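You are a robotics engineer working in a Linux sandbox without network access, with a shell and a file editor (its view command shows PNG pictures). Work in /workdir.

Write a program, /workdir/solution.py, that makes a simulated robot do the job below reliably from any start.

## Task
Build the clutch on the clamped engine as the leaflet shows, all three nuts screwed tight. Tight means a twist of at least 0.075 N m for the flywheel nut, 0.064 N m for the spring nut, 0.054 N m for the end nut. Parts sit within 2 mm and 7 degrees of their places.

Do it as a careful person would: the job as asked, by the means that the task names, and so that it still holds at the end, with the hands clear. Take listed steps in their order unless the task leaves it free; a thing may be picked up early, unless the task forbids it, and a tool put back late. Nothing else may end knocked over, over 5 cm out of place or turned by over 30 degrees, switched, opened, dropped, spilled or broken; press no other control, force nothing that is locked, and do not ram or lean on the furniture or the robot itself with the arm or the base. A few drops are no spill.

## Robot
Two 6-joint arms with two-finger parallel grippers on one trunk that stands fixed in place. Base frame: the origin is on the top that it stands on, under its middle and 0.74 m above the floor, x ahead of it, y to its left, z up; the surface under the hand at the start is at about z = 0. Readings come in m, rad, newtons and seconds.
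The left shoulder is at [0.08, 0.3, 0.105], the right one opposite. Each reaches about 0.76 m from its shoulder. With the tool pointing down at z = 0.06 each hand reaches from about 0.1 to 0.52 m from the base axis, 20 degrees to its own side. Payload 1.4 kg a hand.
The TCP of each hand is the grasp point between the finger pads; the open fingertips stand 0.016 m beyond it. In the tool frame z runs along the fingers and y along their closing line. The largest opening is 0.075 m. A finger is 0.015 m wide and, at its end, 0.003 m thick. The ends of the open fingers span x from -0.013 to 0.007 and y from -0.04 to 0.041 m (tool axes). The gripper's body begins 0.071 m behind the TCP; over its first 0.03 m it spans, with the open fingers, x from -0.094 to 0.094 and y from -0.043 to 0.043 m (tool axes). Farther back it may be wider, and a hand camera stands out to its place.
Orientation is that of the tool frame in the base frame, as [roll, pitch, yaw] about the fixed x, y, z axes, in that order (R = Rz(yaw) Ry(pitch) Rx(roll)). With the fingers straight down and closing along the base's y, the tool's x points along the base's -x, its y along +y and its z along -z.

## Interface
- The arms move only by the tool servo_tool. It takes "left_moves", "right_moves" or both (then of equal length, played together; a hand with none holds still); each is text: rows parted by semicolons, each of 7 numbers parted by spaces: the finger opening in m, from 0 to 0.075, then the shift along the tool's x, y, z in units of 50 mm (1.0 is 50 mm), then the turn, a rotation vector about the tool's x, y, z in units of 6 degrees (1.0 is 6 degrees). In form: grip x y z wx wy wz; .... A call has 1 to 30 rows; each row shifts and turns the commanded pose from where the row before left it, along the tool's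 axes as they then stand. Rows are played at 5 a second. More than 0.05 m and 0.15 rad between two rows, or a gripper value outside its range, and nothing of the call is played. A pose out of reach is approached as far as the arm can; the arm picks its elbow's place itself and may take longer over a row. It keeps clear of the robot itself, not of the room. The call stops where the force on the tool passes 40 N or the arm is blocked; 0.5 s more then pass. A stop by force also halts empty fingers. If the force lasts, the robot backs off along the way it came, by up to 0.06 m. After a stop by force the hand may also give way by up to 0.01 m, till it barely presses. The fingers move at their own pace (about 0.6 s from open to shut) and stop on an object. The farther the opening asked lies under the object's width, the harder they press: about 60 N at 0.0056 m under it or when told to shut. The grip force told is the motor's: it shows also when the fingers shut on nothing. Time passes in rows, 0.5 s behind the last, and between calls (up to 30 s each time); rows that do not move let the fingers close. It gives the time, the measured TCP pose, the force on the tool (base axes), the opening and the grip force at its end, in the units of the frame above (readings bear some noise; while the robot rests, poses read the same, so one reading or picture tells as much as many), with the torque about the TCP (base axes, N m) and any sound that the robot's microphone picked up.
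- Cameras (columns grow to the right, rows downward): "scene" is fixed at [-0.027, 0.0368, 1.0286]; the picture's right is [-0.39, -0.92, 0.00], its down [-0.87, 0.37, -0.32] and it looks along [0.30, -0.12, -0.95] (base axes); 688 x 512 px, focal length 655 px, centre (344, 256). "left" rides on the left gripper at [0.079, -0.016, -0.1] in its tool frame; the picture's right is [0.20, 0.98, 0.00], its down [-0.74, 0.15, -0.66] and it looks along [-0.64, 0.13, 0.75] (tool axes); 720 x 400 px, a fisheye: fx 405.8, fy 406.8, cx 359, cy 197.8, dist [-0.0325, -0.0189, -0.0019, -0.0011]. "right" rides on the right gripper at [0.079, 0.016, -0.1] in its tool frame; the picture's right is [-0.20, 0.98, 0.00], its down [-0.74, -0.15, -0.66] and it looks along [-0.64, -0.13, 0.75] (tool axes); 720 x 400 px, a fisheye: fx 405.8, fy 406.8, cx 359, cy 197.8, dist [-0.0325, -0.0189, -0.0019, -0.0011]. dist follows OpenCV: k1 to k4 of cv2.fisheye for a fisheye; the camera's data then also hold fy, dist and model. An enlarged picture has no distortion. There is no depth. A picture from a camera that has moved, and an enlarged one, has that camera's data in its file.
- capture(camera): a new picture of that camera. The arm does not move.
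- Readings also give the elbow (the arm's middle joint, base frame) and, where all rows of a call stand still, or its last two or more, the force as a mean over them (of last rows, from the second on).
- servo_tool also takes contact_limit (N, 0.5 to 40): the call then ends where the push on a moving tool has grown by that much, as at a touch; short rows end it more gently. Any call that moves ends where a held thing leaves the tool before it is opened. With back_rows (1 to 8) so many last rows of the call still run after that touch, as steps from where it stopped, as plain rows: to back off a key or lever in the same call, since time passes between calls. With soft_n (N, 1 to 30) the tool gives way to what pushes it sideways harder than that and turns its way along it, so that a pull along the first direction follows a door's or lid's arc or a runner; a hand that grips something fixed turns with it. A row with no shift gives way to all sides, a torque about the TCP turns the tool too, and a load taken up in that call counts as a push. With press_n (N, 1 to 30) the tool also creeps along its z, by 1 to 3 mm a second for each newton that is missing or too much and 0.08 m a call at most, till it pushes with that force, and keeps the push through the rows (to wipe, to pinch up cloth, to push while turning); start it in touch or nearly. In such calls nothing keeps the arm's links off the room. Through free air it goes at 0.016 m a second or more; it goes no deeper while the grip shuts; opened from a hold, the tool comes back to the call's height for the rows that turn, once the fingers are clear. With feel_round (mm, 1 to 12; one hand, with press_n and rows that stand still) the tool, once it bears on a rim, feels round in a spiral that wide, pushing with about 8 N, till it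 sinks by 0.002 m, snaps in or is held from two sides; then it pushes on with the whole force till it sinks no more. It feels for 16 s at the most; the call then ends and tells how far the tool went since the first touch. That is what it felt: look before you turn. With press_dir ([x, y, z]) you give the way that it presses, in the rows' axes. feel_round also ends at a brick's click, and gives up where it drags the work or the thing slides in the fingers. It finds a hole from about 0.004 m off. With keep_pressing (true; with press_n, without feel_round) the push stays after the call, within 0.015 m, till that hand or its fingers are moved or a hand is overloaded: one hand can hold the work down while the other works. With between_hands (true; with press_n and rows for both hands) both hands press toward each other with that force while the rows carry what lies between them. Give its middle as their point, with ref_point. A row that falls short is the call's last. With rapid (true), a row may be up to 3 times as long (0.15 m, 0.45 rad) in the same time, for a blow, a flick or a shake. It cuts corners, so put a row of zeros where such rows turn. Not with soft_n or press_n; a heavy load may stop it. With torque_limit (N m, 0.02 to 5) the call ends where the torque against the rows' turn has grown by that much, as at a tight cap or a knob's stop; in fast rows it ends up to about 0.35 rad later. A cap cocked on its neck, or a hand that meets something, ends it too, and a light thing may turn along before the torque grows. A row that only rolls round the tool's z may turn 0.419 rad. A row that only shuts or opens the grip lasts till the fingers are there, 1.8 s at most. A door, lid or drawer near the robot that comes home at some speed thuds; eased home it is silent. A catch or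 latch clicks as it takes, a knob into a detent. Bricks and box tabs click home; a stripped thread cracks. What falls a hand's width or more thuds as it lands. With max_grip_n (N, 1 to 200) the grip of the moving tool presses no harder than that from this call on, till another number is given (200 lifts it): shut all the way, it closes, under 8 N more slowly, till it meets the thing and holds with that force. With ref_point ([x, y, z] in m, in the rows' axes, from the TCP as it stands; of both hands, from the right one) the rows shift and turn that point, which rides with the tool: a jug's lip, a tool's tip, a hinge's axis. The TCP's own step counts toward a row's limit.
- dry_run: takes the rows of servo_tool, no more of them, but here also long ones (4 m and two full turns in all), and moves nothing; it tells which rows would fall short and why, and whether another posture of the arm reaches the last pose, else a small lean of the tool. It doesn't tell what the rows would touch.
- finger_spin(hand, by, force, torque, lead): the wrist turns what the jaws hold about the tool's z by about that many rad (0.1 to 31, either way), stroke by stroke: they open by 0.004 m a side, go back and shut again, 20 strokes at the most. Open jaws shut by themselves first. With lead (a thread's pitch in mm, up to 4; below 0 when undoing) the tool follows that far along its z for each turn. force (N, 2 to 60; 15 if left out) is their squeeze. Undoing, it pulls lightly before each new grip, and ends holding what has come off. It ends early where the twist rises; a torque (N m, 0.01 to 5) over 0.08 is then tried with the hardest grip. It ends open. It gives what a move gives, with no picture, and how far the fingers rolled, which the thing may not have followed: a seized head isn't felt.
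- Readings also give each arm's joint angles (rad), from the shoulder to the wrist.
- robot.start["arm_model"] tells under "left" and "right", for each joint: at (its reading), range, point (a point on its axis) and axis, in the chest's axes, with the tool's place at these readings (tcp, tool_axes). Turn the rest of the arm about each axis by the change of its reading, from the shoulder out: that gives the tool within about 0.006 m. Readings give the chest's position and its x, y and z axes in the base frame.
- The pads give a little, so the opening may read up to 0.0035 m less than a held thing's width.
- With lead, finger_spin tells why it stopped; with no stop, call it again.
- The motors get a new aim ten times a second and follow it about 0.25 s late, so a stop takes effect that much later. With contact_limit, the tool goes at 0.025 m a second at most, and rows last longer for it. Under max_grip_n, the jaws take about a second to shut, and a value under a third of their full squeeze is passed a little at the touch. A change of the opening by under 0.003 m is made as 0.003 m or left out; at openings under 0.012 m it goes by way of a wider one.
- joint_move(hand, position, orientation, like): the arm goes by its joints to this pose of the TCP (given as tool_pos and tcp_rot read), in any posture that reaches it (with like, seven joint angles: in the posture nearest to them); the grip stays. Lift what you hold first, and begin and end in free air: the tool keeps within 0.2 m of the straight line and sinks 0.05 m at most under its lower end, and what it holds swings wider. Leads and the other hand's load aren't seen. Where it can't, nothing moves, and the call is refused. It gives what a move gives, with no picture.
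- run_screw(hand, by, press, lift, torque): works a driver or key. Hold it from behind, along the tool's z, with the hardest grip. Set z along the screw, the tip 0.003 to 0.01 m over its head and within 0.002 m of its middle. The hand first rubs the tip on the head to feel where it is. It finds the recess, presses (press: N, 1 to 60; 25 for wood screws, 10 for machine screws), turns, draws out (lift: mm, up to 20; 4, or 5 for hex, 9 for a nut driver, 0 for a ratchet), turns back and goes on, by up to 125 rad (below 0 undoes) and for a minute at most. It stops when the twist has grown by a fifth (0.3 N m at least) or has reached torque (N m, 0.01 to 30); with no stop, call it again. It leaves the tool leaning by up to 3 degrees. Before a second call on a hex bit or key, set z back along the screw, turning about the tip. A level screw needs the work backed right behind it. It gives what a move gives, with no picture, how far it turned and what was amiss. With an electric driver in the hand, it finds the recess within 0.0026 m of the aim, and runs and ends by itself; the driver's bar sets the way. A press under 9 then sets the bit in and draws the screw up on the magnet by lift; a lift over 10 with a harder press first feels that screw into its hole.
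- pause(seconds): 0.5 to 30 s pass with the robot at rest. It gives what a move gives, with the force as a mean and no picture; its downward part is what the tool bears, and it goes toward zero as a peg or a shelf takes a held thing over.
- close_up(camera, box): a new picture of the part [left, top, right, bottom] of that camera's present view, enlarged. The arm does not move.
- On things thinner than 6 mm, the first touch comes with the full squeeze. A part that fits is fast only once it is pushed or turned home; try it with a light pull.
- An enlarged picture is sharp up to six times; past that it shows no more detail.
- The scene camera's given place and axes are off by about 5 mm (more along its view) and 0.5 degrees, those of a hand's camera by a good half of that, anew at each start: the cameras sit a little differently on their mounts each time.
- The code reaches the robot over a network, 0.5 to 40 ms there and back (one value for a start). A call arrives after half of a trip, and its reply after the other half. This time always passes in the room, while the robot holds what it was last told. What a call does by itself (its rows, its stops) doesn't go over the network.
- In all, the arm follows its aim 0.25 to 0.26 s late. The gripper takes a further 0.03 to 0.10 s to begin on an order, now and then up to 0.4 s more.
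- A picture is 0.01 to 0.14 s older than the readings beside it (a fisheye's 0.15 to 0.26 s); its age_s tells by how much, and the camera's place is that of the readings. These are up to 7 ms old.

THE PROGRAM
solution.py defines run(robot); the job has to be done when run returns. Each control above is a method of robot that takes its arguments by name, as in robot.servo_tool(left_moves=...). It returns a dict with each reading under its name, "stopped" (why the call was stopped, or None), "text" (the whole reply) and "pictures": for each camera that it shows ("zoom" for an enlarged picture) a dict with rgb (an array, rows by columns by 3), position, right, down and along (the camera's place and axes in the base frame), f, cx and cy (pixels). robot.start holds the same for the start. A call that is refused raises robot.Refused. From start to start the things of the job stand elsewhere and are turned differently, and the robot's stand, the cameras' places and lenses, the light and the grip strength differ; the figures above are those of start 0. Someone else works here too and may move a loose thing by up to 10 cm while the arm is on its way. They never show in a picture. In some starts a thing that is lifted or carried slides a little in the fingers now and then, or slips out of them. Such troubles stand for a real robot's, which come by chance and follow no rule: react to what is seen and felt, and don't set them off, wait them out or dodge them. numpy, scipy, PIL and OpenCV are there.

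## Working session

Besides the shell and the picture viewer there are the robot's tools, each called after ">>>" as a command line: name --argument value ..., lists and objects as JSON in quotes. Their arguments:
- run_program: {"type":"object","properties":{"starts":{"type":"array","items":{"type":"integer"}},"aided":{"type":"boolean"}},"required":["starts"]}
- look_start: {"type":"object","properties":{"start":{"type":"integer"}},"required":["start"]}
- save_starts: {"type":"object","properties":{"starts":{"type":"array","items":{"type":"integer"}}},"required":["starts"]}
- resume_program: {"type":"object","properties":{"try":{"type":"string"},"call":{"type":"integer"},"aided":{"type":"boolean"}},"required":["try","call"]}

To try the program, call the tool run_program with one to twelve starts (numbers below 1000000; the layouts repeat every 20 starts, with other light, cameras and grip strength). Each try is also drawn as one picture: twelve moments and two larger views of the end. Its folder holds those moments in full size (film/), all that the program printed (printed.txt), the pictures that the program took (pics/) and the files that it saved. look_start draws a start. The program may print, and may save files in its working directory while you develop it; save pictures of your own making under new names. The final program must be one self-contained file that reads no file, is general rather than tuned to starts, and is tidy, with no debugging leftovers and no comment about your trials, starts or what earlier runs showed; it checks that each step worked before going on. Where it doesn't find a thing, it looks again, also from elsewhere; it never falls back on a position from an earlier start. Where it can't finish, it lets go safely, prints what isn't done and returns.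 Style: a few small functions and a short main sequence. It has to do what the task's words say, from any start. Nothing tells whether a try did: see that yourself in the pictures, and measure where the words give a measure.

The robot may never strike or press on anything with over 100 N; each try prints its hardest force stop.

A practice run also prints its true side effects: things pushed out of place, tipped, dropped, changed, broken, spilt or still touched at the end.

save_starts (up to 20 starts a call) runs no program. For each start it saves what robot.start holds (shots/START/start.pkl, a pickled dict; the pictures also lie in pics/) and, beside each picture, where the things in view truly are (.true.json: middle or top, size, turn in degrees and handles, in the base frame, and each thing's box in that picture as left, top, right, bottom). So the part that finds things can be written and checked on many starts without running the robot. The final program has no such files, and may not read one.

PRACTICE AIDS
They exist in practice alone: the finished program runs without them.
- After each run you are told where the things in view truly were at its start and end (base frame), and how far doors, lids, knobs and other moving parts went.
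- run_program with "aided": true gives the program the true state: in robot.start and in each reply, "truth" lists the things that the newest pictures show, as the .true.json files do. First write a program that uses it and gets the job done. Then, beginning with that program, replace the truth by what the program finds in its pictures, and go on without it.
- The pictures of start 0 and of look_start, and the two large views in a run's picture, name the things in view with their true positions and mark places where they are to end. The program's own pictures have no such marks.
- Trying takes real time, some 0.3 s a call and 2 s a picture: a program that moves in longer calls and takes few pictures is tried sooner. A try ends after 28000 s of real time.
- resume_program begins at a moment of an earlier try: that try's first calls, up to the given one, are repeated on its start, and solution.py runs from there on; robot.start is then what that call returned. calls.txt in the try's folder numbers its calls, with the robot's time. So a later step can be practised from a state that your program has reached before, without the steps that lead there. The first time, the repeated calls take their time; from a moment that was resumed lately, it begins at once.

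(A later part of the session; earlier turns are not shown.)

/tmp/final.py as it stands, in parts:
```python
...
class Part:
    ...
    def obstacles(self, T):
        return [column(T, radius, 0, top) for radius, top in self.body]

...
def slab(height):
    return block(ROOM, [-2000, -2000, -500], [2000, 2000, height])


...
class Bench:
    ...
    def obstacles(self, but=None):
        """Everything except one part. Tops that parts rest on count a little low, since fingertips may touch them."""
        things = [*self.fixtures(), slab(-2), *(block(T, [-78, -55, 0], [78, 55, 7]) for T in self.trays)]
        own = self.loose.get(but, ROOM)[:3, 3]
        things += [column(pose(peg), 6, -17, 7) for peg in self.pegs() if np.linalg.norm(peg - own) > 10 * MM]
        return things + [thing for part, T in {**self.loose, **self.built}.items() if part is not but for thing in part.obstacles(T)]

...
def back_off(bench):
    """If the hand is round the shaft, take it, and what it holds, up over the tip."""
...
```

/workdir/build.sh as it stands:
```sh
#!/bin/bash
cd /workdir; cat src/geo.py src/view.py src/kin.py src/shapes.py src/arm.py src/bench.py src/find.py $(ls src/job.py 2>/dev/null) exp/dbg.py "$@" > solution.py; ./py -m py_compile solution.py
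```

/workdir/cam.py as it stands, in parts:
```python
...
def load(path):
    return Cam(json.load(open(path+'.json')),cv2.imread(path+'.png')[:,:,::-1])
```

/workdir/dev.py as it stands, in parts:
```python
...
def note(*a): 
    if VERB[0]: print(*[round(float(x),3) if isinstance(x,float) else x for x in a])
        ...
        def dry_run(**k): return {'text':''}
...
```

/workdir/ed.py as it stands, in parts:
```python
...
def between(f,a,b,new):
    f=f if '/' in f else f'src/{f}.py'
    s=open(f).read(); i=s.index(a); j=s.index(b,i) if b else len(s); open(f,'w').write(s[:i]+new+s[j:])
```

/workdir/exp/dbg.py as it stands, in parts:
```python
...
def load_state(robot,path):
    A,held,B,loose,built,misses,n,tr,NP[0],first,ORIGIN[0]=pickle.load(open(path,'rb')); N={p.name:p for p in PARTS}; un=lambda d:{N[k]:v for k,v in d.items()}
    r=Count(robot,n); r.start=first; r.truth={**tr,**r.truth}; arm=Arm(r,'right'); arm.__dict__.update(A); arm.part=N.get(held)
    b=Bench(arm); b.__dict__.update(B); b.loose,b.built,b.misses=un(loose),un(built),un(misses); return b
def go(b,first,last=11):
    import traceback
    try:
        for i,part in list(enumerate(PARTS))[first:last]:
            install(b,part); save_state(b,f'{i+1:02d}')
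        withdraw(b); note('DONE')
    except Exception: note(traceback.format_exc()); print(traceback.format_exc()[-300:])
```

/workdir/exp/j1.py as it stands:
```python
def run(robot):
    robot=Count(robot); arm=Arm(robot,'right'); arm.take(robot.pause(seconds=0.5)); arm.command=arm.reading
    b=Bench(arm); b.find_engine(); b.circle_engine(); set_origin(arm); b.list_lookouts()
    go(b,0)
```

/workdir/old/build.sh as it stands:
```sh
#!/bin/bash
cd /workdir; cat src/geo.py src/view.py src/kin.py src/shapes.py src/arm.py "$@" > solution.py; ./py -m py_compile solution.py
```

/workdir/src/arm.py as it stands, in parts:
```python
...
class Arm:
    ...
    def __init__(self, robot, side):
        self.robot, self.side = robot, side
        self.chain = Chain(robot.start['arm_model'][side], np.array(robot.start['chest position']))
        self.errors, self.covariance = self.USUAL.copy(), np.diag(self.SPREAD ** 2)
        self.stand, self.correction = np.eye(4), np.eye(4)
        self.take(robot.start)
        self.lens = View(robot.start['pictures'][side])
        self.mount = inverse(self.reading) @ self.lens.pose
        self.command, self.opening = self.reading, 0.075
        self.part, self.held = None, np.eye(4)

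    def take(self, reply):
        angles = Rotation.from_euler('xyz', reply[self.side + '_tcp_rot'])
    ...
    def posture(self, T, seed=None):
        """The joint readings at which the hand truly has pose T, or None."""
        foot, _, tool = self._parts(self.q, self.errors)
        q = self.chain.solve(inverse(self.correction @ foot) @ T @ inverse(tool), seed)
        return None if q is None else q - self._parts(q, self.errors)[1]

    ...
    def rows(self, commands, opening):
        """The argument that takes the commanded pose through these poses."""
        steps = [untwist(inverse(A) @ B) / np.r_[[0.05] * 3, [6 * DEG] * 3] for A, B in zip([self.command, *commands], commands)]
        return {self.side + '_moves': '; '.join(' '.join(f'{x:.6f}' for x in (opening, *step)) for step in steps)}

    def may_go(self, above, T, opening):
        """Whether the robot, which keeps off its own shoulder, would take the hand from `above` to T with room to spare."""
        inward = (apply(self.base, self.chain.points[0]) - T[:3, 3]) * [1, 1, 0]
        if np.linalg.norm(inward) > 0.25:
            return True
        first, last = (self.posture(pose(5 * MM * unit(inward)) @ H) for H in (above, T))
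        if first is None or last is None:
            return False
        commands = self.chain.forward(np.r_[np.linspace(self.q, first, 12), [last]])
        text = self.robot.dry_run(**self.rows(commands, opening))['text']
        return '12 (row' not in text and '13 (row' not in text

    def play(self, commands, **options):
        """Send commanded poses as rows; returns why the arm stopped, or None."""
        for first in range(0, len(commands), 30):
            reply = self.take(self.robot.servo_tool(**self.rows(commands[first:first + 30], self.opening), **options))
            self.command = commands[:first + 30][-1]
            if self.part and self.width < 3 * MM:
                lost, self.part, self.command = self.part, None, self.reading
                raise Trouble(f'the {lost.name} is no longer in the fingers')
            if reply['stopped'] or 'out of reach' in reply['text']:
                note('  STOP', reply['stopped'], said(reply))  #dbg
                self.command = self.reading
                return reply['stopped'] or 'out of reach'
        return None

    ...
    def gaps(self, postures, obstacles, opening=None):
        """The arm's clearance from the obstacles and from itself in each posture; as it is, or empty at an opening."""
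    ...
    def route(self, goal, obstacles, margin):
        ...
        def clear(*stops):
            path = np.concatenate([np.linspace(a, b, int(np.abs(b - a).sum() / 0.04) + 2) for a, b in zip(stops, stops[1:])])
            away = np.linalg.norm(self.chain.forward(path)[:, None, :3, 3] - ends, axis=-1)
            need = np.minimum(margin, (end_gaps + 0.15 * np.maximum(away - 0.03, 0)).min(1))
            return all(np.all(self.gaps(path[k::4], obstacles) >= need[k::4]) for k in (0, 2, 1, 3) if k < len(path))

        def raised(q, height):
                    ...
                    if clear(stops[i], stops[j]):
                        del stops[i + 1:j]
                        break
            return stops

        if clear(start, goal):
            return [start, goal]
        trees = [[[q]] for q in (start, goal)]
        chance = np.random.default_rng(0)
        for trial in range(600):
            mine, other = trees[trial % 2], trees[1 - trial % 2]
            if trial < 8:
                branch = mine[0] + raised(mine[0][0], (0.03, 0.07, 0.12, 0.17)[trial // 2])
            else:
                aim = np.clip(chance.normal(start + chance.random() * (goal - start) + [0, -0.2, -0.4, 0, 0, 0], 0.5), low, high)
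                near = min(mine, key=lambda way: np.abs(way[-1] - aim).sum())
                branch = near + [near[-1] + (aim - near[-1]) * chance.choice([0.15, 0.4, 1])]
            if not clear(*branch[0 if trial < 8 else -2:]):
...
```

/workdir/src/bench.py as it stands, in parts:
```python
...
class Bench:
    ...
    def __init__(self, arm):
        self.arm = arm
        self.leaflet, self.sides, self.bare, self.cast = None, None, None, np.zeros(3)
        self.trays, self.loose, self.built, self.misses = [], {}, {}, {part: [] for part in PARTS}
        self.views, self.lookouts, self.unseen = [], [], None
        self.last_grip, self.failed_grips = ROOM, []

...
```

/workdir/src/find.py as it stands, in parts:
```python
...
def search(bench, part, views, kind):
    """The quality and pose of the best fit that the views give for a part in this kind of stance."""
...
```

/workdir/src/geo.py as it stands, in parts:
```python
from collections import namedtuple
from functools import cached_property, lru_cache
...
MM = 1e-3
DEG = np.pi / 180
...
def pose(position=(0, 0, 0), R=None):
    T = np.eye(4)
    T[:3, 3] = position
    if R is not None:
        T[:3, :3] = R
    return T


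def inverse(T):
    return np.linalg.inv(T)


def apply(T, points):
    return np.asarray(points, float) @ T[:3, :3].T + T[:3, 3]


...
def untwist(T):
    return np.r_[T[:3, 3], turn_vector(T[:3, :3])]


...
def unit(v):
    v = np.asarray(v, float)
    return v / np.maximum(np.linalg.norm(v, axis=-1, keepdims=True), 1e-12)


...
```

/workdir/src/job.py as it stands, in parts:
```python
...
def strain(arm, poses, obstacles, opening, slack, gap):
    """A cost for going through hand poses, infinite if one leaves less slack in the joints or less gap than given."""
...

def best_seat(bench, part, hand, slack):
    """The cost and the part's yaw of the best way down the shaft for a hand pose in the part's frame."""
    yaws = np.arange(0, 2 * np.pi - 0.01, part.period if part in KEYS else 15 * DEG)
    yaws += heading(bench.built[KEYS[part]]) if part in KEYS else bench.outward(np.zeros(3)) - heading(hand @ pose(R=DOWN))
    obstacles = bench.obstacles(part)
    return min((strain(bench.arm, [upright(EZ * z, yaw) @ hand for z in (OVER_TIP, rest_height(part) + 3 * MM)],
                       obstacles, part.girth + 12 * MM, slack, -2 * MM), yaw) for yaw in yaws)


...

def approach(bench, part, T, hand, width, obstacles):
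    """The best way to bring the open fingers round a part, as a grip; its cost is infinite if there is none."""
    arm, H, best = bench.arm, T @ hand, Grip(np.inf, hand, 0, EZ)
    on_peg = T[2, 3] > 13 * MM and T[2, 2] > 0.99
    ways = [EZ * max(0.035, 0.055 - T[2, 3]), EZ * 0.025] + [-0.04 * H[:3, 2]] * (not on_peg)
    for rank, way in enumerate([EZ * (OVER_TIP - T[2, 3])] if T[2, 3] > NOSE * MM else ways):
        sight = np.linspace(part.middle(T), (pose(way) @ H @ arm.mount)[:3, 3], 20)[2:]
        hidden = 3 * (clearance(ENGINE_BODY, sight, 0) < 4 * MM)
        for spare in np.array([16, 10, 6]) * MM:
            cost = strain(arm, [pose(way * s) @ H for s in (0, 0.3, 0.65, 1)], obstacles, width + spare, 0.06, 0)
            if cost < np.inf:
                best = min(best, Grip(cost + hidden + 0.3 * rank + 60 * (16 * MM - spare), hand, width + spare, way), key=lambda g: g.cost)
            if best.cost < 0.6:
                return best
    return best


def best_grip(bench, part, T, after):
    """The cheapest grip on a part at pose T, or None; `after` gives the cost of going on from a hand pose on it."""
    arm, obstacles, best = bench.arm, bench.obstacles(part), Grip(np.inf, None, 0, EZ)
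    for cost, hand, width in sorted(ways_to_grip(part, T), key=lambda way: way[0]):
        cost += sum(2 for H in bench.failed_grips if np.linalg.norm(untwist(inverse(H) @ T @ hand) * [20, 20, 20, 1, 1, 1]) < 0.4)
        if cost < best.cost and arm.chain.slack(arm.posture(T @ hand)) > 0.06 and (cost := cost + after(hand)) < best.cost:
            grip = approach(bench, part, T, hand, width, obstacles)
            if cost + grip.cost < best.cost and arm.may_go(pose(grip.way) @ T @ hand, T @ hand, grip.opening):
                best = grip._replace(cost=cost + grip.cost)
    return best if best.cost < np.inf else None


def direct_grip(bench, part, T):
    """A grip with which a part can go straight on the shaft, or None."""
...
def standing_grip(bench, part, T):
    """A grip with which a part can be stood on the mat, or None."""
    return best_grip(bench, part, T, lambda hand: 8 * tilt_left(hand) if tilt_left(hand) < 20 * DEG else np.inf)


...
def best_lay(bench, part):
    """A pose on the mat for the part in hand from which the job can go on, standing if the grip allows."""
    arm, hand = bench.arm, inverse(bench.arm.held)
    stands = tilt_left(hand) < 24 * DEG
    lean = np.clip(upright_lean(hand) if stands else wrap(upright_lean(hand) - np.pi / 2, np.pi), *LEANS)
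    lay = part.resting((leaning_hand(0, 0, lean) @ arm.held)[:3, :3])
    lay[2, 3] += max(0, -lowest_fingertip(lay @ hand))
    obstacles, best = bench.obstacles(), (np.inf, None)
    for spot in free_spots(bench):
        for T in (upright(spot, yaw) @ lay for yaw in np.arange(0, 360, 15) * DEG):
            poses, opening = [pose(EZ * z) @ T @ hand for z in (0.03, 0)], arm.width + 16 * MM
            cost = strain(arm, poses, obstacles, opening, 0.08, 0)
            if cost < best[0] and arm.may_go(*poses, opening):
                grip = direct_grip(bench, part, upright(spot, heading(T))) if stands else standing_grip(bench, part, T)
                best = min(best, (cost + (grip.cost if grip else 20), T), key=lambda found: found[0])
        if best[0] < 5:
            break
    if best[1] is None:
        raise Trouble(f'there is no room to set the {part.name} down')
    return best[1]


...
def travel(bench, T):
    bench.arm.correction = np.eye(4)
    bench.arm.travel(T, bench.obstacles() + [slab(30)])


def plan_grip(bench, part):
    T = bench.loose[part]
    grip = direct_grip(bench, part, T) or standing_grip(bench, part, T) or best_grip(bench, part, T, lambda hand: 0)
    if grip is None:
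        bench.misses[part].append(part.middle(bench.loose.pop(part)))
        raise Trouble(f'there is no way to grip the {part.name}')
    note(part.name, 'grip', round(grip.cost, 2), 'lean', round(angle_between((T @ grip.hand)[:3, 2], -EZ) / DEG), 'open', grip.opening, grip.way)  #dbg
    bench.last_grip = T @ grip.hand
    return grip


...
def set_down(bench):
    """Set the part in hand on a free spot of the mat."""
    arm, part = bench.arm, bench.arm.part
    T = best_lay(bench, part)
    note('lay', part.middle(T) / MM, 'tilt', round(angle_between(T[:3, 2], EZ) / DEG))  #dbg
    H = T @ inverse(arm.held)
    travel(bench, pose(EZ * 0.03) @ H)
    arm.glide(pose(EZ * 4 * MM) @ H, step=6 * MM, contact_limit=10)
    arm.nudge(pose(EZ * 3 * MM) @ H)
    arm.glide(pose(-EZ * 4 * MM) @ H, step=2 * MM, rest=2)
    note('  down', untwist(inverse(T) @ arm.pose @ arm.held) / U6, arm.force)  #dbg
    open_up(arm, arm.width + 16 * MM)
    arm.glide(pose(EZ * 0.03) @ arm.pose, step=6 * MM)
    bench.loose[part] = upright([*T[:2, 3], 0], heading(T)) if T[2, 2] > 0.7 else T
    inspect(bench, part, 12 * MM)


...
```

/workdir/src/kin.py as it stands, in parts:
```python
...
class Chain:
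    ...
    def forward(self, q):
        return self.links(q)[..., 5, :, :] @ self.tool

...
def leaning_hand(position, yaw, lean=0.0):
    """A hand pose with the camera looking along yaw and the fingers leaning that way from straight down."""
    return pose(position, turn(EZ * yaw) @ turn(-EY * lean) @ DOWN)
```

```bash
cd /workdir; ./py - <<'EOF'
import pickle,glob,collections,re
out,_,_=pickle.load(open('/workdir/runs/031_start0/dry.pkl','rb'))
print(sorted({t.split('(')[0] for q,g,t in out},key=len)[-5:])
EOF
cat > /tmp/e.py <<'EOF'
import sys; sys.path.insert(0,'/workdir'); from ed import *
between('src/arm.py','    def may_go(','    def play(','''    def may_go(self, path, opening):
        """Whether the robot, which keeps off its own shoulder, would go on from the first of these postures."""
        if np.linalg.norm(self.chain.forward(path)[:, :2, 3] - self.chain.points[0, :2], axis=1).min() > 0.25:
            return True
        picks = path[np.unique(np.linspace(0, len(path) - 1, 19).astype(int))]
        commands = self.chain.forward(np.r_[np.linspace(self.q, path[0], 12), picks[1:]])
        try:
            last_short = re.search(r'(\\d+) \\(row', self.robot.dry_run(**self.rows(commands, opening))['text'])
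        except self.robot.Refused:
            return False
        return not last_short or int(last_short[1]) <= 12

    def may_reach(self, above, T, opening):
        """Whether the robot would take the hand from `above` to T, and a little nearer to the shoulder too."""
        inward = 6 * MM * unit((apply(self.base, self.chain.points[0]) - T[:3, 3]) * [1, 1, 0])
        path = [self.posture(pose(inward) @ H) for H in (above, above, T)]
        return all(q is not None for q in path) and self.may_go(np.array(path), opening)

''')
sub('src/arm.py','''            return all(np.all(self.gaps(path[k::4], obstacles) >= need[k::4]) for k in (0, 2, 1, 3) if k < len(path))
''','''            free = all(np.all(self.gaps(path[k::4], obstacles) >= need[k::4]) for k in (0, 2, 1, 3) if k < len(path))
            return free and self.may_go(path, self.opening)
''')
sub('src/arm.py','''        chance = np.random.default_rng(0)
''','''        chance = self.chance
''')
sub('src/arm.py','''        self.part, self.held = None, np.eye(4)
''','''        self.part, self.held = None, np.eye(4)
        self.chance = np.random.default_rng(0)
''')
sub('src/geo.py','from collections import namedtuple','import re\nfrom collections import namedtuple')
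sub('src/job.py','arm.may_go(','arm.may_reach(',0)
sub('src/job.py','def approach(bench, part, T, hand, width, obstacles):','def approach(bench, part, T, hand, width, obstacles, gap):')
sub('src/job.py','obstacles, width + spare, 0.06, 0)','obstacles, width + spare, 0.06, gap)')
sub('src/job.py','def best_grip(bench, part, T, after):','def best_grip(bench, part, T, after=lambda hand: 0, gap=0.0):')
sub('src/job.py','grip = approach(bench, part, T, hand, width, obstacles)','grip = approach(bench, part, T, hand, width, obstacles, gap)')
sub('src/job.py','''        cost += sum(2 for H in bench.failed_grips if np.linalg.norm(untwist(inverse(H) @ T @ hand) * [20, 20, 20, 1, 1, 1]) < 0.4)
''','''        cost += distrust(bench, T @ hand)
''')
sub('src/job.py','''def best_seat(''','''def distrust(bench, H):
    """A cost for a hand pose that is like those with which a step went wrong."""
    return sum(2 for failed in bench.failed_poses if np.linalg.norm(untwist(inverse(failed) @ H) * [20, 20, 20, 1, 1, 1]) < 0.4)


def best_seat(''')
sub('src/job.py','''    grip = direct_grip(bench, part, T) or standing_grip(bench, part, T) or best_grip(bench, part, T, lambda hand: 0)
''','''    grip = direct_grip(bench, part, T) or standing_grip(bench, part, T)
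    grip = grip or best_grip(bench, part, T) or best_grip(bench, part, T, gap=-2 * MM)
''')
sub('src/job.py','''            cost = strain(arm, poses, obstacles, opening, 0.08, 0)
''','''            cost = strain(arm, poses, obstacles, opening, 0.08, 0) + 3 * distrust(bench, poses[1])
''')
sub('src/job.py','''    H = T @ inverse(arm.held)
    travel(''','''    H = bench.last_pose = T @ inverse(arm.held)
    travel(''')
sub('src/job.py','bench.last_grip','bench.last_pose',0)
sub('src/job.py','bench.failed_grips','bench.failed_poses',0)
sub('src/bench.py','self.last_grip, self.failed_grips','self.last_pose, self.failed_poses')
EOF
./py /tmp/e.py; cat > exp/r2.py <<'EOF'
def run(robot):
    b=load_state(robot,'/workdir/runs/045_start187/state_02.pkl'); go(b,2,3)
EOF
./build.sh exp/r2.py
```

```text
['right hand would fall short: row 11, 12 ', 'right hand would fall short: row 9, 11, 12 ', 'right hand would fall short: row 10, 11, 12 ', 'right hand would fall short: row 9, 10, 11, 12 ', 'right hand would fall short: row 8, 9, 10, 11, 12 ']
```

>>> resume_program --try "045_start187" --call 130 --aided true

```text
start 187: the program ran to its end; ended at 608 s after 209 calls; force stops 0; side effects: none; picture: runs/046_start187/film.png
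truly, at the start (base frame, m): brass collet middle [0.16, 0.067, 0.021], turned -61.0 degrees; blue flywheel middle [0.416, -0.092, 0.008], turned 131.0 degrees; pressure plate middle [0.164, 0.015, 0.019], turned 14.0 degrees; yellow clutch shoe middle [0.267, -0.272, 0.02], turned 27.0 degrees; clutch spring middle [0.428, 0.158, 0.005], turned 138.0 degrees; two-speed clutch bell middle [0.152, -0.109, 0.021], turned -124.0 degrees; large pinion middle [0.366, -0.285, 0.021], turned 127.0 degrees; small pinion middle [0.264, 0.023, 0.021], turned 164.0 degrees; flywheel nut middle [0.159, -0.25, 0.007], turned -132.0 degrees; spring nut middle [0.316, -0.279, 0.021], turned -98.0 degrees; end nut middle [0.21, 0.071, 0.022], turned -86.0 degrees; long coil spring middle [0.377, 0.288, 0.034], turned -20.0 degrees; short coil spring middle [0.329, 0.288, 0.032], turned 120.0 degrees; thick spring collar middle [0.377, 0.338, 0.016], turned -90.0 degrees; thin spring collar middle [0.329, 0.338, 0.013], turned -90.0 degrees; spring cup middle [0.377, 0.388, 0.015], turned -90.0 degrees
truly, at the end (base frame, m): blue flywheel middle [0.285, -0.081, 0.094], turned 151.0 degrees; pressure plate middle [0.164, 0.015, 0.019], turned 14.0 degrees; yellow clutch shoe middle [0.267, -0.272, 0.02], turned 27.0 degrees; clutch spring middle [0.428, 0.158, 0.005], turned 138.0 degrees; two-speed clutch bell middle [0.152, -0.109, 0.021], turned -124.0 degrees; large pinion middle [0.366, -0.285, 0.021], turned 127.0 degrees; small pinion middle [0.264, 0.023, 0.021], turned 164.0 degrees; flywheel nut middle [0.285, -0.08, 0.103], turned 95.0 degrees; spring nut middle [0.316, -0.279, 0.021], turned -98.0 degrees; end nut middle [0.21, 0.071, 0.022], turned -86.0 degrees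; long coil spring middle [0.377, 0.288, 0.034], turned -20.0 degrees; short coil spring middle [0.329, 0.288, 0.032], turned 120.0 degrees; thick spring collar middle [0.377, 0.338, 0.016], turned -90.0 degrees; thin spring collar middle [0.329, 0.338, 0.013], turned -90.0 degrees; spring cup middle [0.377, 0.388, 0.015], turned -90.0 degrees; short coil spring middle [0.281, 0.288, 0.032], turned 50.0 degrees
```

```bash
cd /workdir; grep -v '  search\|engine\|stroke' runs/046_start187/log.txt | cut -c1-150 | head -20; cat > exp/r3.py <<'EOF'
def run(robot):
    b=load_state(robot,'/workdir/runs/045_start187/state_02.pkl'); arm=b.arm; back_off(b); arm.grip(0.02)
    note(arm.robot.dry_run(right_moves='; '.join(['0.02 -2 0 0 0 0 0']*30))['text'])
    rng=np.random.default_rng(1); S=apply(arm.base,arm.chain.points[0]); n=0; bad=0
    while n<90:
        r,a=rng.uniform(0.09,0.24),rng.uniform(-50,110)*DEG
        p=np.r_[S[:2]+r*np.array([np.cos(a),np.sin(a)]),rng.choice([0.045,0.06])]
        H=leaning_hand(p,a+rng.uniform(-2,2),rng.uniform(-35,52)*DEG)
        if strain(arm,[H],b.obstacles()+[slab(20)],0.02,0.06,0.003)==np.inf: continue
        if arm.gaps(arm.posture(H),[],0.02)[0]>0.03 and rng.random()<0.8: continue
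        if not arm.may_reach(H,H,0.02): continue
        n+=1; c=ROBOT[0].n; t=ROBOT[0].t
        try: travel(b,H); note('ok',ROBOT[0].n-c,round(ROBOT[0].t-t))
        except Trouble as e: note('TROUBLE',e,ROBOT[0].n-c,round(ROBOT[0].t-t))
EOF
./build.sh exp/r3.py
```

```text
[138 215] flywheel nut grip 7.33 lean 48 open 0.02 [0.   0.   0.03]
[143 231]   inspect 0.79 0.62 [-0.21  3.69 -1.   -0.27  1.66 -0.79] <err 1.3 -2.8 -0.3 yaw -9 z-2 t94>
[147 235]   inspect 0.92 0.73 [-0.47 -0.23  1.28  2.08 -2.62  0.33] <err 0.3 -1.9 0.5 yaw 0 z-2 t94>
[152 242]   at [-1.54 -0.64 -0.81  0.1  -0.39 -0.05] [-0.5  0.4  8. ]
[156 247]   held 0.94 [ 0.25  1.42 -0.32  1.59 -2.68 -1.64] y 0.18 0.011 <err 1.1 -2.1 0.9 yaw -0 z13 t90>
[177 247] lay [-230.    -42.      9.92] tilt 11
[194 277]   down [ 2.34 -1.21 -0.    0.32 -0.87 -0.74] [ 0.62 -0.89  3.48]
[197 280]   inspect 0.88 0.88 [ 1.19 -0.08 -3.33  0.76  1.24  0.07] <err -2.9 -2.5 -3.6 yaw 1 z0 t0>
[199 280] flywheel nut grip 1.58 lean 15 open 0.028 [0.   0.   0.06]
[203 292]   inspect 0.91 0.67 [ 0.2  -2.24  4.17 -0.65 -0.87 -0.53] <err -0.9 -1.5 0.6 yaw 0 z0 t0>
[207 298]   inspect 0.92 0.5 [-0.2  -0.4  -1.38  0.06 -0.19 -0.36] <err -0.4 -1.6 -0.8 yaw 0 z0 t0>
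[209 300]   at [-0.45 -0.42 -0.03  0.01 -0.16  0.24] [-0.9 -0.8 -0.3]
[213 306]   held 0.91 [-0.35  0.06  0.64 -0.14  0.5   0.38] y 0.13 0.011 <err 0.3 -2.0 -0.1 yaw 0 z57 t0>
[222 318]   held 0.98 [-0.04  0.    0.06  0.06  0.28 -0.29] y 0.14 0.011 <err -0.4 -0.1 -0.9 yaw -0 z149 t0>
[223 318]   off [-1.53  0.25 -0.33 -0.03  0.11  0.03] <err 0.3 0.5 -1.2 yaw -0 z149 t0>
[226 322]   off [ 0.51 -0.62 -0.86 -0.01 -0.26 -0.08] <err -0.6 0.5 -1.7 yaw -0 z149 t0>
[229 325]   off [ 0.37 -0.54 -0.37 -0.16  0.05  0.01] <err -0.5 -0.4 -1.2 yaw -0 z149 t0>
[232 328]   off [-0.1   0.2   1.14  0.16  0.24 -0.31] <err 0.2 0.1 -0.7 yaw -0 z150 t1>
[233 330]   pressed 0.0 138.9 139.8 [-0.1  0.4  0.5] <err 0.1 0.4 -1.4 yaw -0 z141 t0> at [0.37 0.15]
[234 333]   pressed 0.0 98.8 99.6 [1.5 4.1 2.1] <err 0.1 0.0 -0.6 yaw -0 z100 t0> at [ 0.12 -0.1 ]
```

>>> resume_program --try "045_start187" --call 130 --aided true

```text
start 187: the program ran to its end; ended at 870 s after 846 calls; force stops 0; side effects: none; picture: runs/047_start187/film.png
truly, at the start (base frame, m): brass collet middle [0.16, 0.067, 0.021], turned -61.0 degrees; blue flywheel middle [0.416, -0.092, 0.008], turned 131.0 degrees; pressure plate middle [0.164, 0.015, 0.019], turned 14.0 degrees; yellow clutch shoe middle [0.267, -0.272, 0.02], turned 27.0 degrees; clutch spring middle [0.428, 0.158, 0.005], turned 138.0 degrees; two-speed clutch bell middle [0.152, -0.109, 0.021], turned -124.0 degrees; large pinion middle [0.366, -0.285, 0.021], turned 127.0 degrees; small pinion middle [0.264, 0.023, 0.021], turned 164.0 degrees; flywheel nut middle [0.159, -0.25, 0.007], turned -132.0 degrees; spring nut middle [0.316, -0.279, 0.021], turned -98.0 degrees; end nut middle [0.21, 0.071, 0.022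], turned -86.0 degrees; long coil spring middle [0.377, 0.288, 0.034], turned -20.0 degrees; short coil spring middle [0.329, 0.288, 0.032], turned 120.0 degrees; thick spring collar middle [0.377, 0.338, 0.016], turned -90.0 degrees; thin spring collar middle [0.329, 0.338, 0.013], turned -90.0 degrees; spring cup middle [0.377, 0.388, 0.015], turned -90.0 degrees
truly, at the end (base frame, m): brass collet middle [0.285, -0.08, 0.088], turned -93.0 degrees; blue flywheel middle [0.285, -0.081, 0.094], turned 151.0 degrees; pressure plate middle [0.164, 0.015, 0.019], turned 14.0 degrees; yellow clutch shoe middle [0.267, -0.272, 0.02], turned 27.0 degrees; clutch spring middle [0.428, 0.158, 0.005], turned 138.0 degrees; two-speed clutch bell middle [0.152, -0.109, 0.021], turned -124.0 degrees; large pinion middle [0.366, -0.285, 0.021], turned 127.0 degrees; small pinion middle [0.264, 0.023, 0.021], turned 164.0 degrees; flywheel nut middle [0.159, -0.25, 0.007], turned -132.0 degrees; spring nut middle [0.316, -0.279, 0.021], turned -98.0 degrees; end nut middle [0.21, 0.071, 0.022], turned -86.0 degrees; long coil spring middle [0.377, 0.288, 0.034], turned -20.0 degrees; clutch parts board middle [0.313, -0.304, 0.012], turned -98.0 degrees; short coil spring middle [0.329, 0.288, 0.032], turned 120.0 degrees; thick spring collar middle [0.377, 0.338, 0.016], turned -90.0 degrees; thin spring collar middle [0.329, 0.338, 0.013], turned -90.0 degrees
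```

```bash
cd /workdir; head -1 runs/047_start187/log.txt | cut -c1-400; grep -c ' ok ' runs/047_start187/log.txt; grep -v ' ok ' runs/047_start187/log.txt | tail -n +2 | cut -c1-220; grep ' ok ' runs/047_start187/log.txt | awk '{printf "%s/%s ", $4,$5}'
```

```text
[134 218] right hand would fall short: row 1, 2, 3, 4, 5, 6, 7, 8, 9, 10, 11, 12, 13, 14, 15, 16, 17, 18, 19, 20, 21, 22, 23, 24, 25, 26, 27, 28, 29, 30 (row 1: joint 4 at its end (1 is at the shoulder); short by 0.031 m and 0.0 rad; no clear posture reaches the last pose from here)
86
[418 421] TROUBLE there is no free way to a pose 89 0
[755 711]   STOP None right hand out of reach, approached as far as the arm can: row 10 (row 10: the arm would meet the robot's body; short by 0.004 m and 0.017 rad) | right joints allow a turn about the tool's z of: [0.
[764 712]   STOP None right hand out of reach, approached as far as the arm can: row 1 (row 1: the arm would meet the robot's body; short by 0.005 m and 0.017 rad) | right joints allow a turn about the tool's z of: [0.0,
[773 713]   STOP None right hand out of reach, approached as far as the arm can: row 1 (row 1: the arm would meet the robot's body; short by 0.007 m and 0.035 rad) | right joints allow a turn about the tool's z of: [0.0,
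[773 713] TROUBLE the arm was stopped on its way 29 12
[820 750]   STOP None right hand out of reach, approached as far as the arm can: row 12 (row 12: the arm would meet the robot's body; short by 0.011 m and 0.035 rad) | right joints allow a turn about the tool's z of: [0.
[826 752]   STOP None right hand out of reach, approached as far as the arm can: row 6 (row 6: the arm would meet the robot's body; short by 0.013 m and 0.052 rad) | right joints allow a turn about the tool's z of: [0.0,
[831 756]   STOP None right hand out of reach, approached as far as the arm can: row 17 (row 17: the arm would meet the robot's body; short by 0.01 m and 0.017 rad) | right joints allow a turn about the tool's z of: [0.0
[831 756] TROUBLE the arm was stopped on its way 28 17
[850 774]   STOP None right hand out of reach, approached as far as the arm can: row 8 (row 8: the arm would meet the robot's body; short by 0.01 m and 0.0 rad) | right joints allow a turn about the tool's z of: [0.349, 
[858 776]   STOP None right hand out of reach, approached as far as the arm can: row 5 (row 5: the arm would meet the robot's body; short by 0.009 m and 0.0 rad) | right joints allow a turn about the tool's z of: [0.349,
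[866 778]   STOP None right hand out of reach, approached as far as the arm can: row 5 (row 5: the arm would meet the robot's body; short by 0.007 m and 0.0 rad) | right joints allow a turn about the tool's z of: [0.175,
[866 778] TROUBLE the arm was stopped on its way 26 13
[940 834]   STOP None right hand out of reach, approached as far as the arm can: row 20 (row 20: the arm would meet the robot's body; short by 0.003 m and 0.052 rad) | right joints allow a turn about the tool's z of: [2.
7/16 6/9 2/4 10/8 4/5 2/4 2/4 8/8 15/11 6/5 4/6 8/6 10/7 4/4 7/8 4/4 16/19 2/6 4/6 2/4 2/5 2/5 2/6 4/6 2/4 2/4 2/5 3/8 2/3 8/8 2/5 2/12 3/7 10/8 4/6 4/6 2/3 5/9 8/8 2/6 4/6 5/7 8/9 3/8 9/10 8/8 4/6 2/6 4/5 9/8 10/15 2/5 5/10 3/11 2/5 9/9 10/10 7/8 4/4 7/8 21/13 94/22 2/5 2/4 2/6 2/3 2/4 7/10 8/8 4/4 5/4 7/9 2/6 4/4 2/2 4/5 9/9 11/12 22/11 2/3 10/8 9/8 2/5 5/8 7/8 2/3 
```

```bash
cd /workdir; ./build.sh exp/j1.py
```

```text
(no output)
```

>>> run_program --starts '[132,153,174,196,218,239,267]' --aided true

```text
start 132: the program ran to its end; ended at 1893 s after 1045 calls; force stops 0; side effects: none; picture: runs/048_start132/film.png
truly, at the start (base frame, m): brass collet middle [0.24, -0.019, 0.021], turned -65.0 degrees; blue flywheel middle [0.188, -0.299, 0.008], turned -20.0 degrees; pressure plate middle [0.24, -0.071, 0.019], turned 10.0 degrees; yellow clutch shoe middle [0.271, -0.333, 0.02], turned 62.0 degrees; clutch spring middle [0.258, 0.042, 0.005], turned -159.0 degrees; two-speed clutch bell middle [0.304, 0.078, 0.021], turned -85.0 degrees; large pinion middle [0.361, -0.288, 0.021], turned 162.0 degrees; small pinion middle [0.34, -0.07, 0.021], turned 160.0 degrees; flywheel nut middle [0.255, -0.174, 0.015], turned -165.0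 degrees; spring nut middle [0.316, -0.31, 0.021], turned -63.0 degrees; end nut middle [0.29, -0.018, 0.022], turned -90.0 degrees; spring cup middle [0.377, 0.288, 0.015], turned -90.0 degrees; thick spring collar middle [0.377, 0.238, 0.016], turned -90.0 degrees; spring cup middle [0.329, 0.288, 0.015], turned -90.0 degrees; thin spring collar middle [0.329, 0.238, 0.013], turned -90.0 degrees; long coil spring middle [0.377, 0.188, 0.034], turned -20.0 degrees
truly, at the end (base frame, m): blue flywheel middle [0.286, -0.18, 0.094], turned 42.0 degrees; clutch spring middle [0.285, -0.18, 0.107], turned 169.0 degrees; two-speed clutch bell middle [0.285, -0.18, 0.117], turned -107.0 degrees; large pinion middle [0.285, -0.179, 0.127], turned -167.0 degrees; small pinion middle [0.285, -0.179, 0.134], turned 133.0 degrees; end nut middle [0.285, -0.18, 0.144], turned -106.0 degrees; spring cup middle [0.377, 0.288, 0.015], turned -90.0 degrees; thick spring collar middle [0.377, 0.238, 0.016], turned -90.0 degrees; spring cup middle [0.329, 0.288, 0.015], turned -90.0 degrees; thin spring collar middle [0.329, 0.238, 0.013], turned -90.0 degrees; long coil spring middle [0.377, 0.188, 0.034], turned -20.0 degrees; spring cup middle [0.281, 0.288, 0.015], turned -90.0 degrees; short coil spring middle [0.329, 0.188, 0.032], turned 120.0 degrees; spring board middle [0.305, 0.238, 0.011], turned -90.0 degrees; thin spring collar middle [0.281, 0.238, 0.013], turned -90.0 degrees; short coil spring middle [0.281, 0.188, 0.032], turned 50.0 degrees
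Trying again: the flywheel nut is no longer in the fingers.
Trying again: the flywheel nut is no longer in the fingers.
Trying again: the flywheel nut is no longer in the fingers.

start 153: the program ran to its end; ended at 5794 s after 2278 calls; force stops 0; side effects: none; picture: runs/048_start153/film.png
truly, at the start (base frame, m): brass collet middle [0.303, 0.084, 0.021], turned -90.0 degrees; blue flywheel middle [0.408, -0.404, 0.008], turned 88.0 degrees; pressure plate middle [0.281, 0.037, 0.019], turned -15.0 degrees; yellow clutch shoe middle [0.203, -0.276, 0.02], turned 25.0 degrees; clutch spring middle [0.099, -0.022, 0.005], turned 138.0 degrees; two-speed clutch bell middle [0.374, -0.076, 0.029], turned -2.0 degrees; large pinion middle [0.302, -0.294, 0.021], turned 124.0 degrees; small pinion middle [0.372, -0.005, 0.021], turned 135.0 degrees; flywheel nut middle [0.343, -0.206, 0.007], turned -92.0 degrees; spring nut middle [0.253, -0.285, 0.021], turned -101.0 degrees; end nut middle [0.348, 0.064, 0.022], turned -115.0 degrees; thin spring collar middle [0.379, 0.288, 0.013], turned -90.0 degrees; thick spring collar middle [0.427, 0.288, 0.016], turned -90.0 degrees; short coil spring middle [0.379, 0.238, 0.032], turned 120.0 degrees; long coil spring middle [0.427, 0.238, 0.034], turned -20.0 degrees; spring cup middle [0.379, 0.338, 0.015], turned -90.0 degrees
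truly, at the end (base frame, m): brass collet middle [0.335, -0.13, 0.088], turned -125.0 degrees; blue flywheel middle [0.335, -0.13, 0.094], turned 141.0 degrees; pressure plate middle [0.335, -0.13, 0.095], turned -37.0 degrees; yellow clutch shoe middle [0.336, -0.13, 0.099], turned 142.0 degrees; clutch spring middle [0.335, -0.13, 0.107], turned -115.0 degrees; two-speed clutch bell middle [0.202, -0.031, 0.014], turned -75.0 degrees; large pinion middle [0.302, -0.294, 0.021], turned 124.0 degrees; small pinion middle [0.372, -0.004, 0.021], turned 135.0 degrees; flywheel nut middle [0.335, -0.13, 0.103], turned -131.0 degrees; spring nut middle [0.335, -0.13, 0.117], turned -54.0 degrees; end nut middle [0.348, 0.064, 0.022], turned -115.0 degrees; thick spring collar middle [0.427, 0.288, 0.016], turned -90.0 degrees; thin spring collar middle [0.379, 0.288, 0.013], turned -90.0 degrees; short coil spring middle [0.379, 0.238, 0.032], turned 120.0 degrees; long coil spring middle [0.427, 0.238, 0.034], turned -20.0 degrees; spring cup middle [0.379, 0.338, 0.015], turned -90.0 degrees
Trying again: the two-speed clutch bell is not where it was.
Trying again: the two-speed clutch bell was not found.
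Trying again: the two-speed clutch bell was not found.
Trying again: the two-speed clutch bell was not found.
Trying again: the two-speed clutch bell was not found.
Trying again: the two-speed clutch bell was not found.
Trying again: the two-speed clutch bell was not found.
Trying again: the two-speed clutch bell was not found.
Trying again: the two-speed clutch bell was not found.
Trying again: the two-speed clutch bell is not where it was.
Trying again: the two-speed clutch bell is not where it was.
Trying again: the two-speed clutch bell is not where it was.
Trying again: the two-speed clutch bell was not found.
Trying again: the two-speed clutch bell is not where it was.
Trying again: the two-speed clutch bell is not where it was.
(most recent call last):
  File "solution.py", line 2005, in go
    install(b,part); save_state(b,f'{i+1:02d}')
    ~~~~~~~^^^^^^^^
  File "solution.py", line 1935, in install
    raise Trouble(f'the {part.name} could not be fitted')
<run_path>.Trouble: the two-speed clutch bell could not be fitted

start 174: the program ran to its end; ended at 1535 s after 809 calls; force stops 0; side effects: none; picture: runs/048_start174/film.png
truly, at the start (base frame, m): brass collet middle [0.191, 0.066, 0.021], turned -61.0 degrees; blue flywheel middle [0.213, -0.197, 0.008], turned 75.0 degrees; pressure plate middle [0.195, 0.014, 0.019], turned 14.0 degrees; yellow clutch shoe middle [0.329, -0.306, 0.02], turned 34.0 degrees; clutch spring middle [0.254, 0.172, 0.005], turned 159.0 degrees; two-speed clutch bell middle [0.371, 0.072, 0.021], turned -99.0 degrees; large pinion middle [0.429, -0.308, 0.021], turned 134.0 degrees; small pinion middle [0.295, 0.021, 0.021], turned 164.0 degrees; flywheel nut middle [0.329, -0.05, 0.007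], turned 85.0 degrees; spring nut middle [0.379, -0.307, 0.021], turned -91.0 degrees; end nut middle [0.241, 0.07, 0.022], turned -86.0 degrees; short coil spring middle [0.379, 0.238, 0.032], turned 120.0 degrees; long coil spring middle [0.427, 0.238, 0.034], turned -20.0 degrees; thin spring collar middle [0.379, 0.288, 0.013], turned -90.0 degrees; thick spring collar middle [0.427, 0.288, 0.016], turned -90.0 degrees; spring cup middle [0.379, 0.338, 0.015], turned -90.0 degrees
truly, at the end (base frame, m): blue flywheel middle [0.335, -0.13, 0.094], turned 77.0 degrees; clutch spring middle [0.335, -0.13, 0.107], turned 129.0 degrees; two-speed clutch bell middle [0.335, -0.13, 0.117], turned -120.0 degrees; large pinion middle [0.335, -0.13, 0.127], turned -180.0 degrees; small pinion middle [0.335, -0.13, 0.134], turned 121.0 degrees; end nut middle [0.335, -0.13, 0.144], turned -115.0 degrees; short coil spring middle [0.379, 0.238, 0.032], turned 120.0 degrees; long coil spring middle [0.427, 0.238, 0.034], turned -20.0 degrees; thin spring collar middle [0.379, 0.288, 0.013], turned -90.0 degrees; thick spring collar middle [0.427, 0.288, 0.016], turned -90.0 degrees; spring cup middle [0.379, 0.338, 0.015], turned -90.0 degrees; spring cup middle [0.427, 0.338, 0.015], turned -90.0 degrees; spring board middle [0.355, 0.288, 0.011], turned -90.0 degrees; short coil spring middle [0.331, 0.238, 0.032], turned 50.0 degrees; thin spring collar middle [0.331, 0.288, 0.013], turned -90.0 degrees; spring cup middle [0.331, 0.338, 0.015], turned -90.0 degrees

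start 196: the program ran to its end; ended at 1491 s after 775 calls; force stops 0; side effects: none; picture: runs/048_start196/film.png
truly, at the start (base frame, m): brass collet middle [0.34, 0.068, 0.021], turned -68.0 degrees; blue flywheel middle [0.371, -0.108, 0.013], turned -140.0 degrees; pressure plate middle [0.337, 0.016, 0.019], turned 7.0 degrees; yellow clutch shoe middle [0.32, -0.354, 0.02], turned 41.0 degrees; clutch spring middle [0.22, -0.146, 0.005], turned 107.0 degrees; two-speed clutch bell middle [0.128, -0.01, 0.021], turned -104.0 degrees; large pinion middle [0.419, -0.344, 0.021], turned 141.0 degrees; small pinion middle [0.437, 0.01, 0.021], turned 157.0 degrees; flywheel nut middle [0.208, -0.229, 0.007], turned -81.0 degrees; spring nut middle [0.369, -0.349, 0.021], turned -84.0 degrees; end nut middle [0.39, 0.065, 0.022], turned -93.0 degrees; spring cup middle [0.379, 0.288, 0.015], turned -90.0 degrees; spring cup middle [0.427, 0.288, 0.015], turned -90.0 degrees; thin spring collar middle [0.379, 0.238, 0.013], turned -90.0 degrees; thick spring collar middle [0.427, 0.238, 0.016], turned -90.0 degrees; spring cup middle [0.331, 0.288, 0.015], turned -90.0 degrees
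truly, at the end (base frame, m): brass collet middle [0.335, -0.18, 0.088], turned -100.0 degrees; blue flywheel middle [0.335, -0.18, 0.094], turned -157.0 degrees; pressure plate middle [0.335, -0.18, 0.095], turned 24.0 degrees; two-speed clutch bell middle [0.335, -0.18, 0.117], turned -157.0 degrees; large pinion middle [0.335, -0.181, 0.127], turned 143.0 degrees; small pinion middle [0.335, -0.18, 0.134], turned 143.0 degrees; end nut middle [0.335, -0.18, 0.144], turned -115.0 degrees; spring cup middle [0.379, 0.288, 0.015], turned -90.0 degrees; spring cup middle [0.427, 0.288, 0.015], turned -90.0 degrees; thin spring collar middle [0.379, 0.238, 0.013], turned -90.0 degrees; thick spring collar middle [0.427, 0.238, 0.016], turned -90.0 degrees; spring cup middle [0.331, 0.288, 0.015], turned -90.0 degrees; spring board middle [0.355, 0.238, 0.011], turned -90.0 degrees; thin spring collar middle [0.331, 0.238, 0.013], turned -90.0 degrees; short coil spring middle [0.379, 0.188, 0.032], turned 120.0 degrees; long coil spring middle [0.427, 0.188, 0.034], turned -20.0 degrees

start 218: the program ran to its end; ended at 1443 s after 789 calls; force stops 0; side effects: none; picture: runs/048_start218/film.png
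truly, at the start (base frame, m): brass collet middle [0.263, 0.153, 0.021], turned -71.0 degrees; blue flywheel middle [0.167, -0.182, 0.008], turned 43.0 degrees; pressure plate middle [0.258, 0.101, 0.019], turned 4.0 degrees; yellow clutch shoe middle [0.299, -0.247, 0.02], turned 46.0 degrees; clutch spring middle [0.103, -0.075, 0.005], turned -24.0 degrees; two-speed clutch bell middle [0.218, 0.008, 0.021], turned 150.0 degrees; large pinion middle [0.397, -0.228, 0.021], turned 146.0 degrees; small pinion middle [0.357, 0.091, 0.021], turned 154.0 degrees; flywheel nut middle [0.289, -0.151, 0.007], turned -87.0 degrees; spring nut middle [0.348, -0.238, 0.021], turned -79.0 degrees; end nut middle [0.313, 0.148, 0.022], turned -96.0 degrees; long coil spring middle [0.377, 0.288, 0.034], turned -20.0 degrees; short coil spring middle [0.329, 0.288, 0.032], turned 120.0 degrees; thick spring collar middle [0.377, 0.338, 0.016], turned -90.0 degrees; clutch parts board middle [0.353, -0.263, 0.012], turned -79.0 degrees; thin spring collar middle [0.329, 0.338, 0.013], turned -90.0 degrees
truly, at the end (base frame, m): brass collet middle [0.285, -0.08, 0.088], turned -152.0 degrees; blue flywheel middle [0.285, -0.08, 0.094], turned 1.0 degrees; pressure plate middle [0.285, -0.08, 0.095], turned 1.0 degrees; two-speed clutch bell middle [0.285, -0.08, 0.117], turned 134.0 degrees; large pinion middle [0.285, -0.08, 0.127], turned -166.0 degrees; small pinion middle [0.286, -0.08, 0.134], turned 134.0 degrees; end nut middle [0.285, -0.08, 0.144], turned -107.0 degrees; long coil spring middle [0.377, 0.288, 0.034], turned -20.0 degrees; short coil spring middle [0.329, 0.288, 0.032], turned 120.0 degrees; thick spring collar middle [0.377, 0.338, 0.016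], turned -90.0 degrees; thin spring collar middle [0.329, 0.338, 0.013], turned -90.0 degrees; spring cup middle [0.377, 0.388, 0.015], turned -90.0 degrees; short coil spring middle [0.281, 0.288, 0.032], turned 50.0 degrees; spring board middle [0.305, 0.338, 0.011], turned -90.0 degrees; spring cup middle [0.329, 0.388, 0.015], turned -90.0 degrees; thin spring collar middle [0.281, 0.338, 0.013], turned -90.0 degrees

start 239: the program ran to its end; ended at 1687 s after 940 calls; force stops 0; side effects: none; picture: runs/048_start239/film.png
truly, at the start (base frame, m): brass collet middle [0.198, 0.059, 0.021], turned -35.0 degrees; blue flywheel middle [0.174, -0.272, 0.008], turned 61.0 degrees; pressure plate middle [0.225, 0.014, 0.019], turned 40.0 degrees; yellow clutch shoe middle [0.28, -0.224, 0.02], turned 4.0 degrees; clutch spring middle [0.419, 0.107, 0.005], turned -8.0 degrees; two-speed clutch bell middle [0.323, 0.135, 0.025], turned -99.0 degrees; large pinion middle [0.366, -0.275, 0.021], turned 104.0 degrees; small pinion middle [0.311, 0.065, 0.021], turned -170.0 degrees; flywheel nut middle [0.168, -0.065, 0.007], turned -16.0 degrees; spring nut middle [0.323, -0.25, 0.021], turned -121.0 degrees; end nut middle [0.242, 0.084, 0.022], turned -60.0 degrees; long coil spring middle [0.377, 0.288, 0.034], turned -20.0 degrees; short coil spring middle [0.329, 0.288, 0.032], turned 120.0 degrees; thick spring collar middle [0.377, 0.338, 0.016], turned -90.0 degrees; thin spring collar middle [0.329, 0.338, 0.013], turned -90.0 degrees; spring cup middle [0.377, 0.388, 0.015], turned -90.0 degrees
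truly, at the end (base frame, m): blue flywheel middle [0.285, -0.08, 0.094], turned 149.0 degrees; clutch spring middle [0.285, -0.08, 0.107], turned -22.0 degrees; two-speed clutch bell middle [0.285, -0.08, 0.117], turned -120.0 degrees; large pinion middle [0.285, -0.08, 0.127], turned 121.0 degrees; small pinion middle [0.285, -0.08, 0.134], turned -179.0 degrees; end nut middle [0.285, -0.08, 0.144], turned -91.0 degrees; long coil spring middle [0.377, 0.288, 0.034], turned -20.0 degrees; short coil spring middle [0.329, 0.288, 0.032], turned 120.0 degrees; thick spring collar middle [0.377, 0.338, 0.016], turned -90.0 degrees; thin spring collar middle [0.329, 0.338, 0.013], turned -90.0 degrees; spring cup middle [0.377, 0.388, 0.015], turned -90.0 degrees; short coil spring middle [0.281, 0.288, 0.032], turned 50.0 degrees; spring board middle [0.305, 0.338, 0.011], turned -90.0 degrees; spring cup middle [0.329, 0.388, 0.015], turned -90.0 degrees; thin spring collar middle [0.281, 0.338, 0.013], turned -90.0 degrees; spring cup middle [0.281, 0.388, 0.015], turned -90.0 degrees
Trying again: the blue flywheel is not where it was.

start 267: the program ran to its end; ended at 1654 s after 914 calls; force stops 0; side effects: none; picture: runs/048_start267/film.png
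truly, at the start (base frame, m): brass collet middle [0.16, 0.067, 0.021], turned -61.0 degrees; blue flywheel middle [0.416, -0.092, 0.008], turned 131.0 degrees; pressure plate middle [0.164, 0.015, 0.019], turned 14.0 degrees; yellow clutch shoe middle [0.267, -0.272, 0.02], turned 27.0 degrees; clutch spring middle [0.428, 0.158, 0.005], turned 138.0 degrees; two-speed clutch bell middle [0.152, -0.109, 0.021], turned -124.0 degrees; large pinion middle [0.366, -0.285, 0.021], turned 127.0 degrees; small pinion middle [0.264, 0.023, 0.021], turned 164.0 degrees; flywheel nut middle [0.159, -0.25, 0.007], turned -132.0 degrees; spring nut middle [0.316, -0.279, 0.021], turned -98.0 degrees; end nut middle [0.21, 0.071, 0.022], turned -86.0 degrees; long coil spring middle [0.377, 0.288, 0.034], turned -20.0 degrees; short coil spring middle [0.329, 0.288, 0.032], turned 120.0 degrees; thick spring collar middle [0.377, 0.338, 0.016], turned -90.0 degrees; thin spring collar middle [0.329, 0.338, 0.013], turned -90.0 degrees; spring cup middle [0.377, 0.388, 0.015], turned -90.0 degrees
truly, at the end (base frame, m): blue flywheel middle [0.285, -0.08, 0.094], turned 149.0 degrees; clutch spring middle [0.285, -0.081, 0.107], turned 139.0 degrees; two-speed clutch bell middle [0.285, -0.08, 0.117], turned -152.0 degrees; large pinion middle [0.285, -0.08, 0.127], turned 148.0 degrees; small pinion middle [0.285, -0.08, 0.134], turned 148.0 degrees; end nut middle [0.285, -0.08, 0.144], turned -101.0 degrees; long coil spring middle [0.377, 0.288, 0.034], turned -20.0 degrees; short coil spring middle [0.329, 0.288, 0.032], turned 120.0 degrees; thick spring collar middle [0.377, 0.338, 0.016], turned -90.0 degrees; thin spring collar middle [0.329, 0.338, 0.013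], turned -90.0 degrees; spring cup middle [0.377, 0.388, 0.015], turned -90.0 degrees; short coil spring middle [0.281, 0.288, 0.032], turned 50.0 degrees; spring board middle [0.305, 0.338, 0.011], turned -90.0 degrees; spring cup middle [0.329, 0.388, 0.015], turned -90.0 degrees; thin spring collar middle [0.281, 0.338, 0.013], turned -90.0 degrees; spring cup middle [0.281, 0.388, 0.015], turned -90.0 degrees
```

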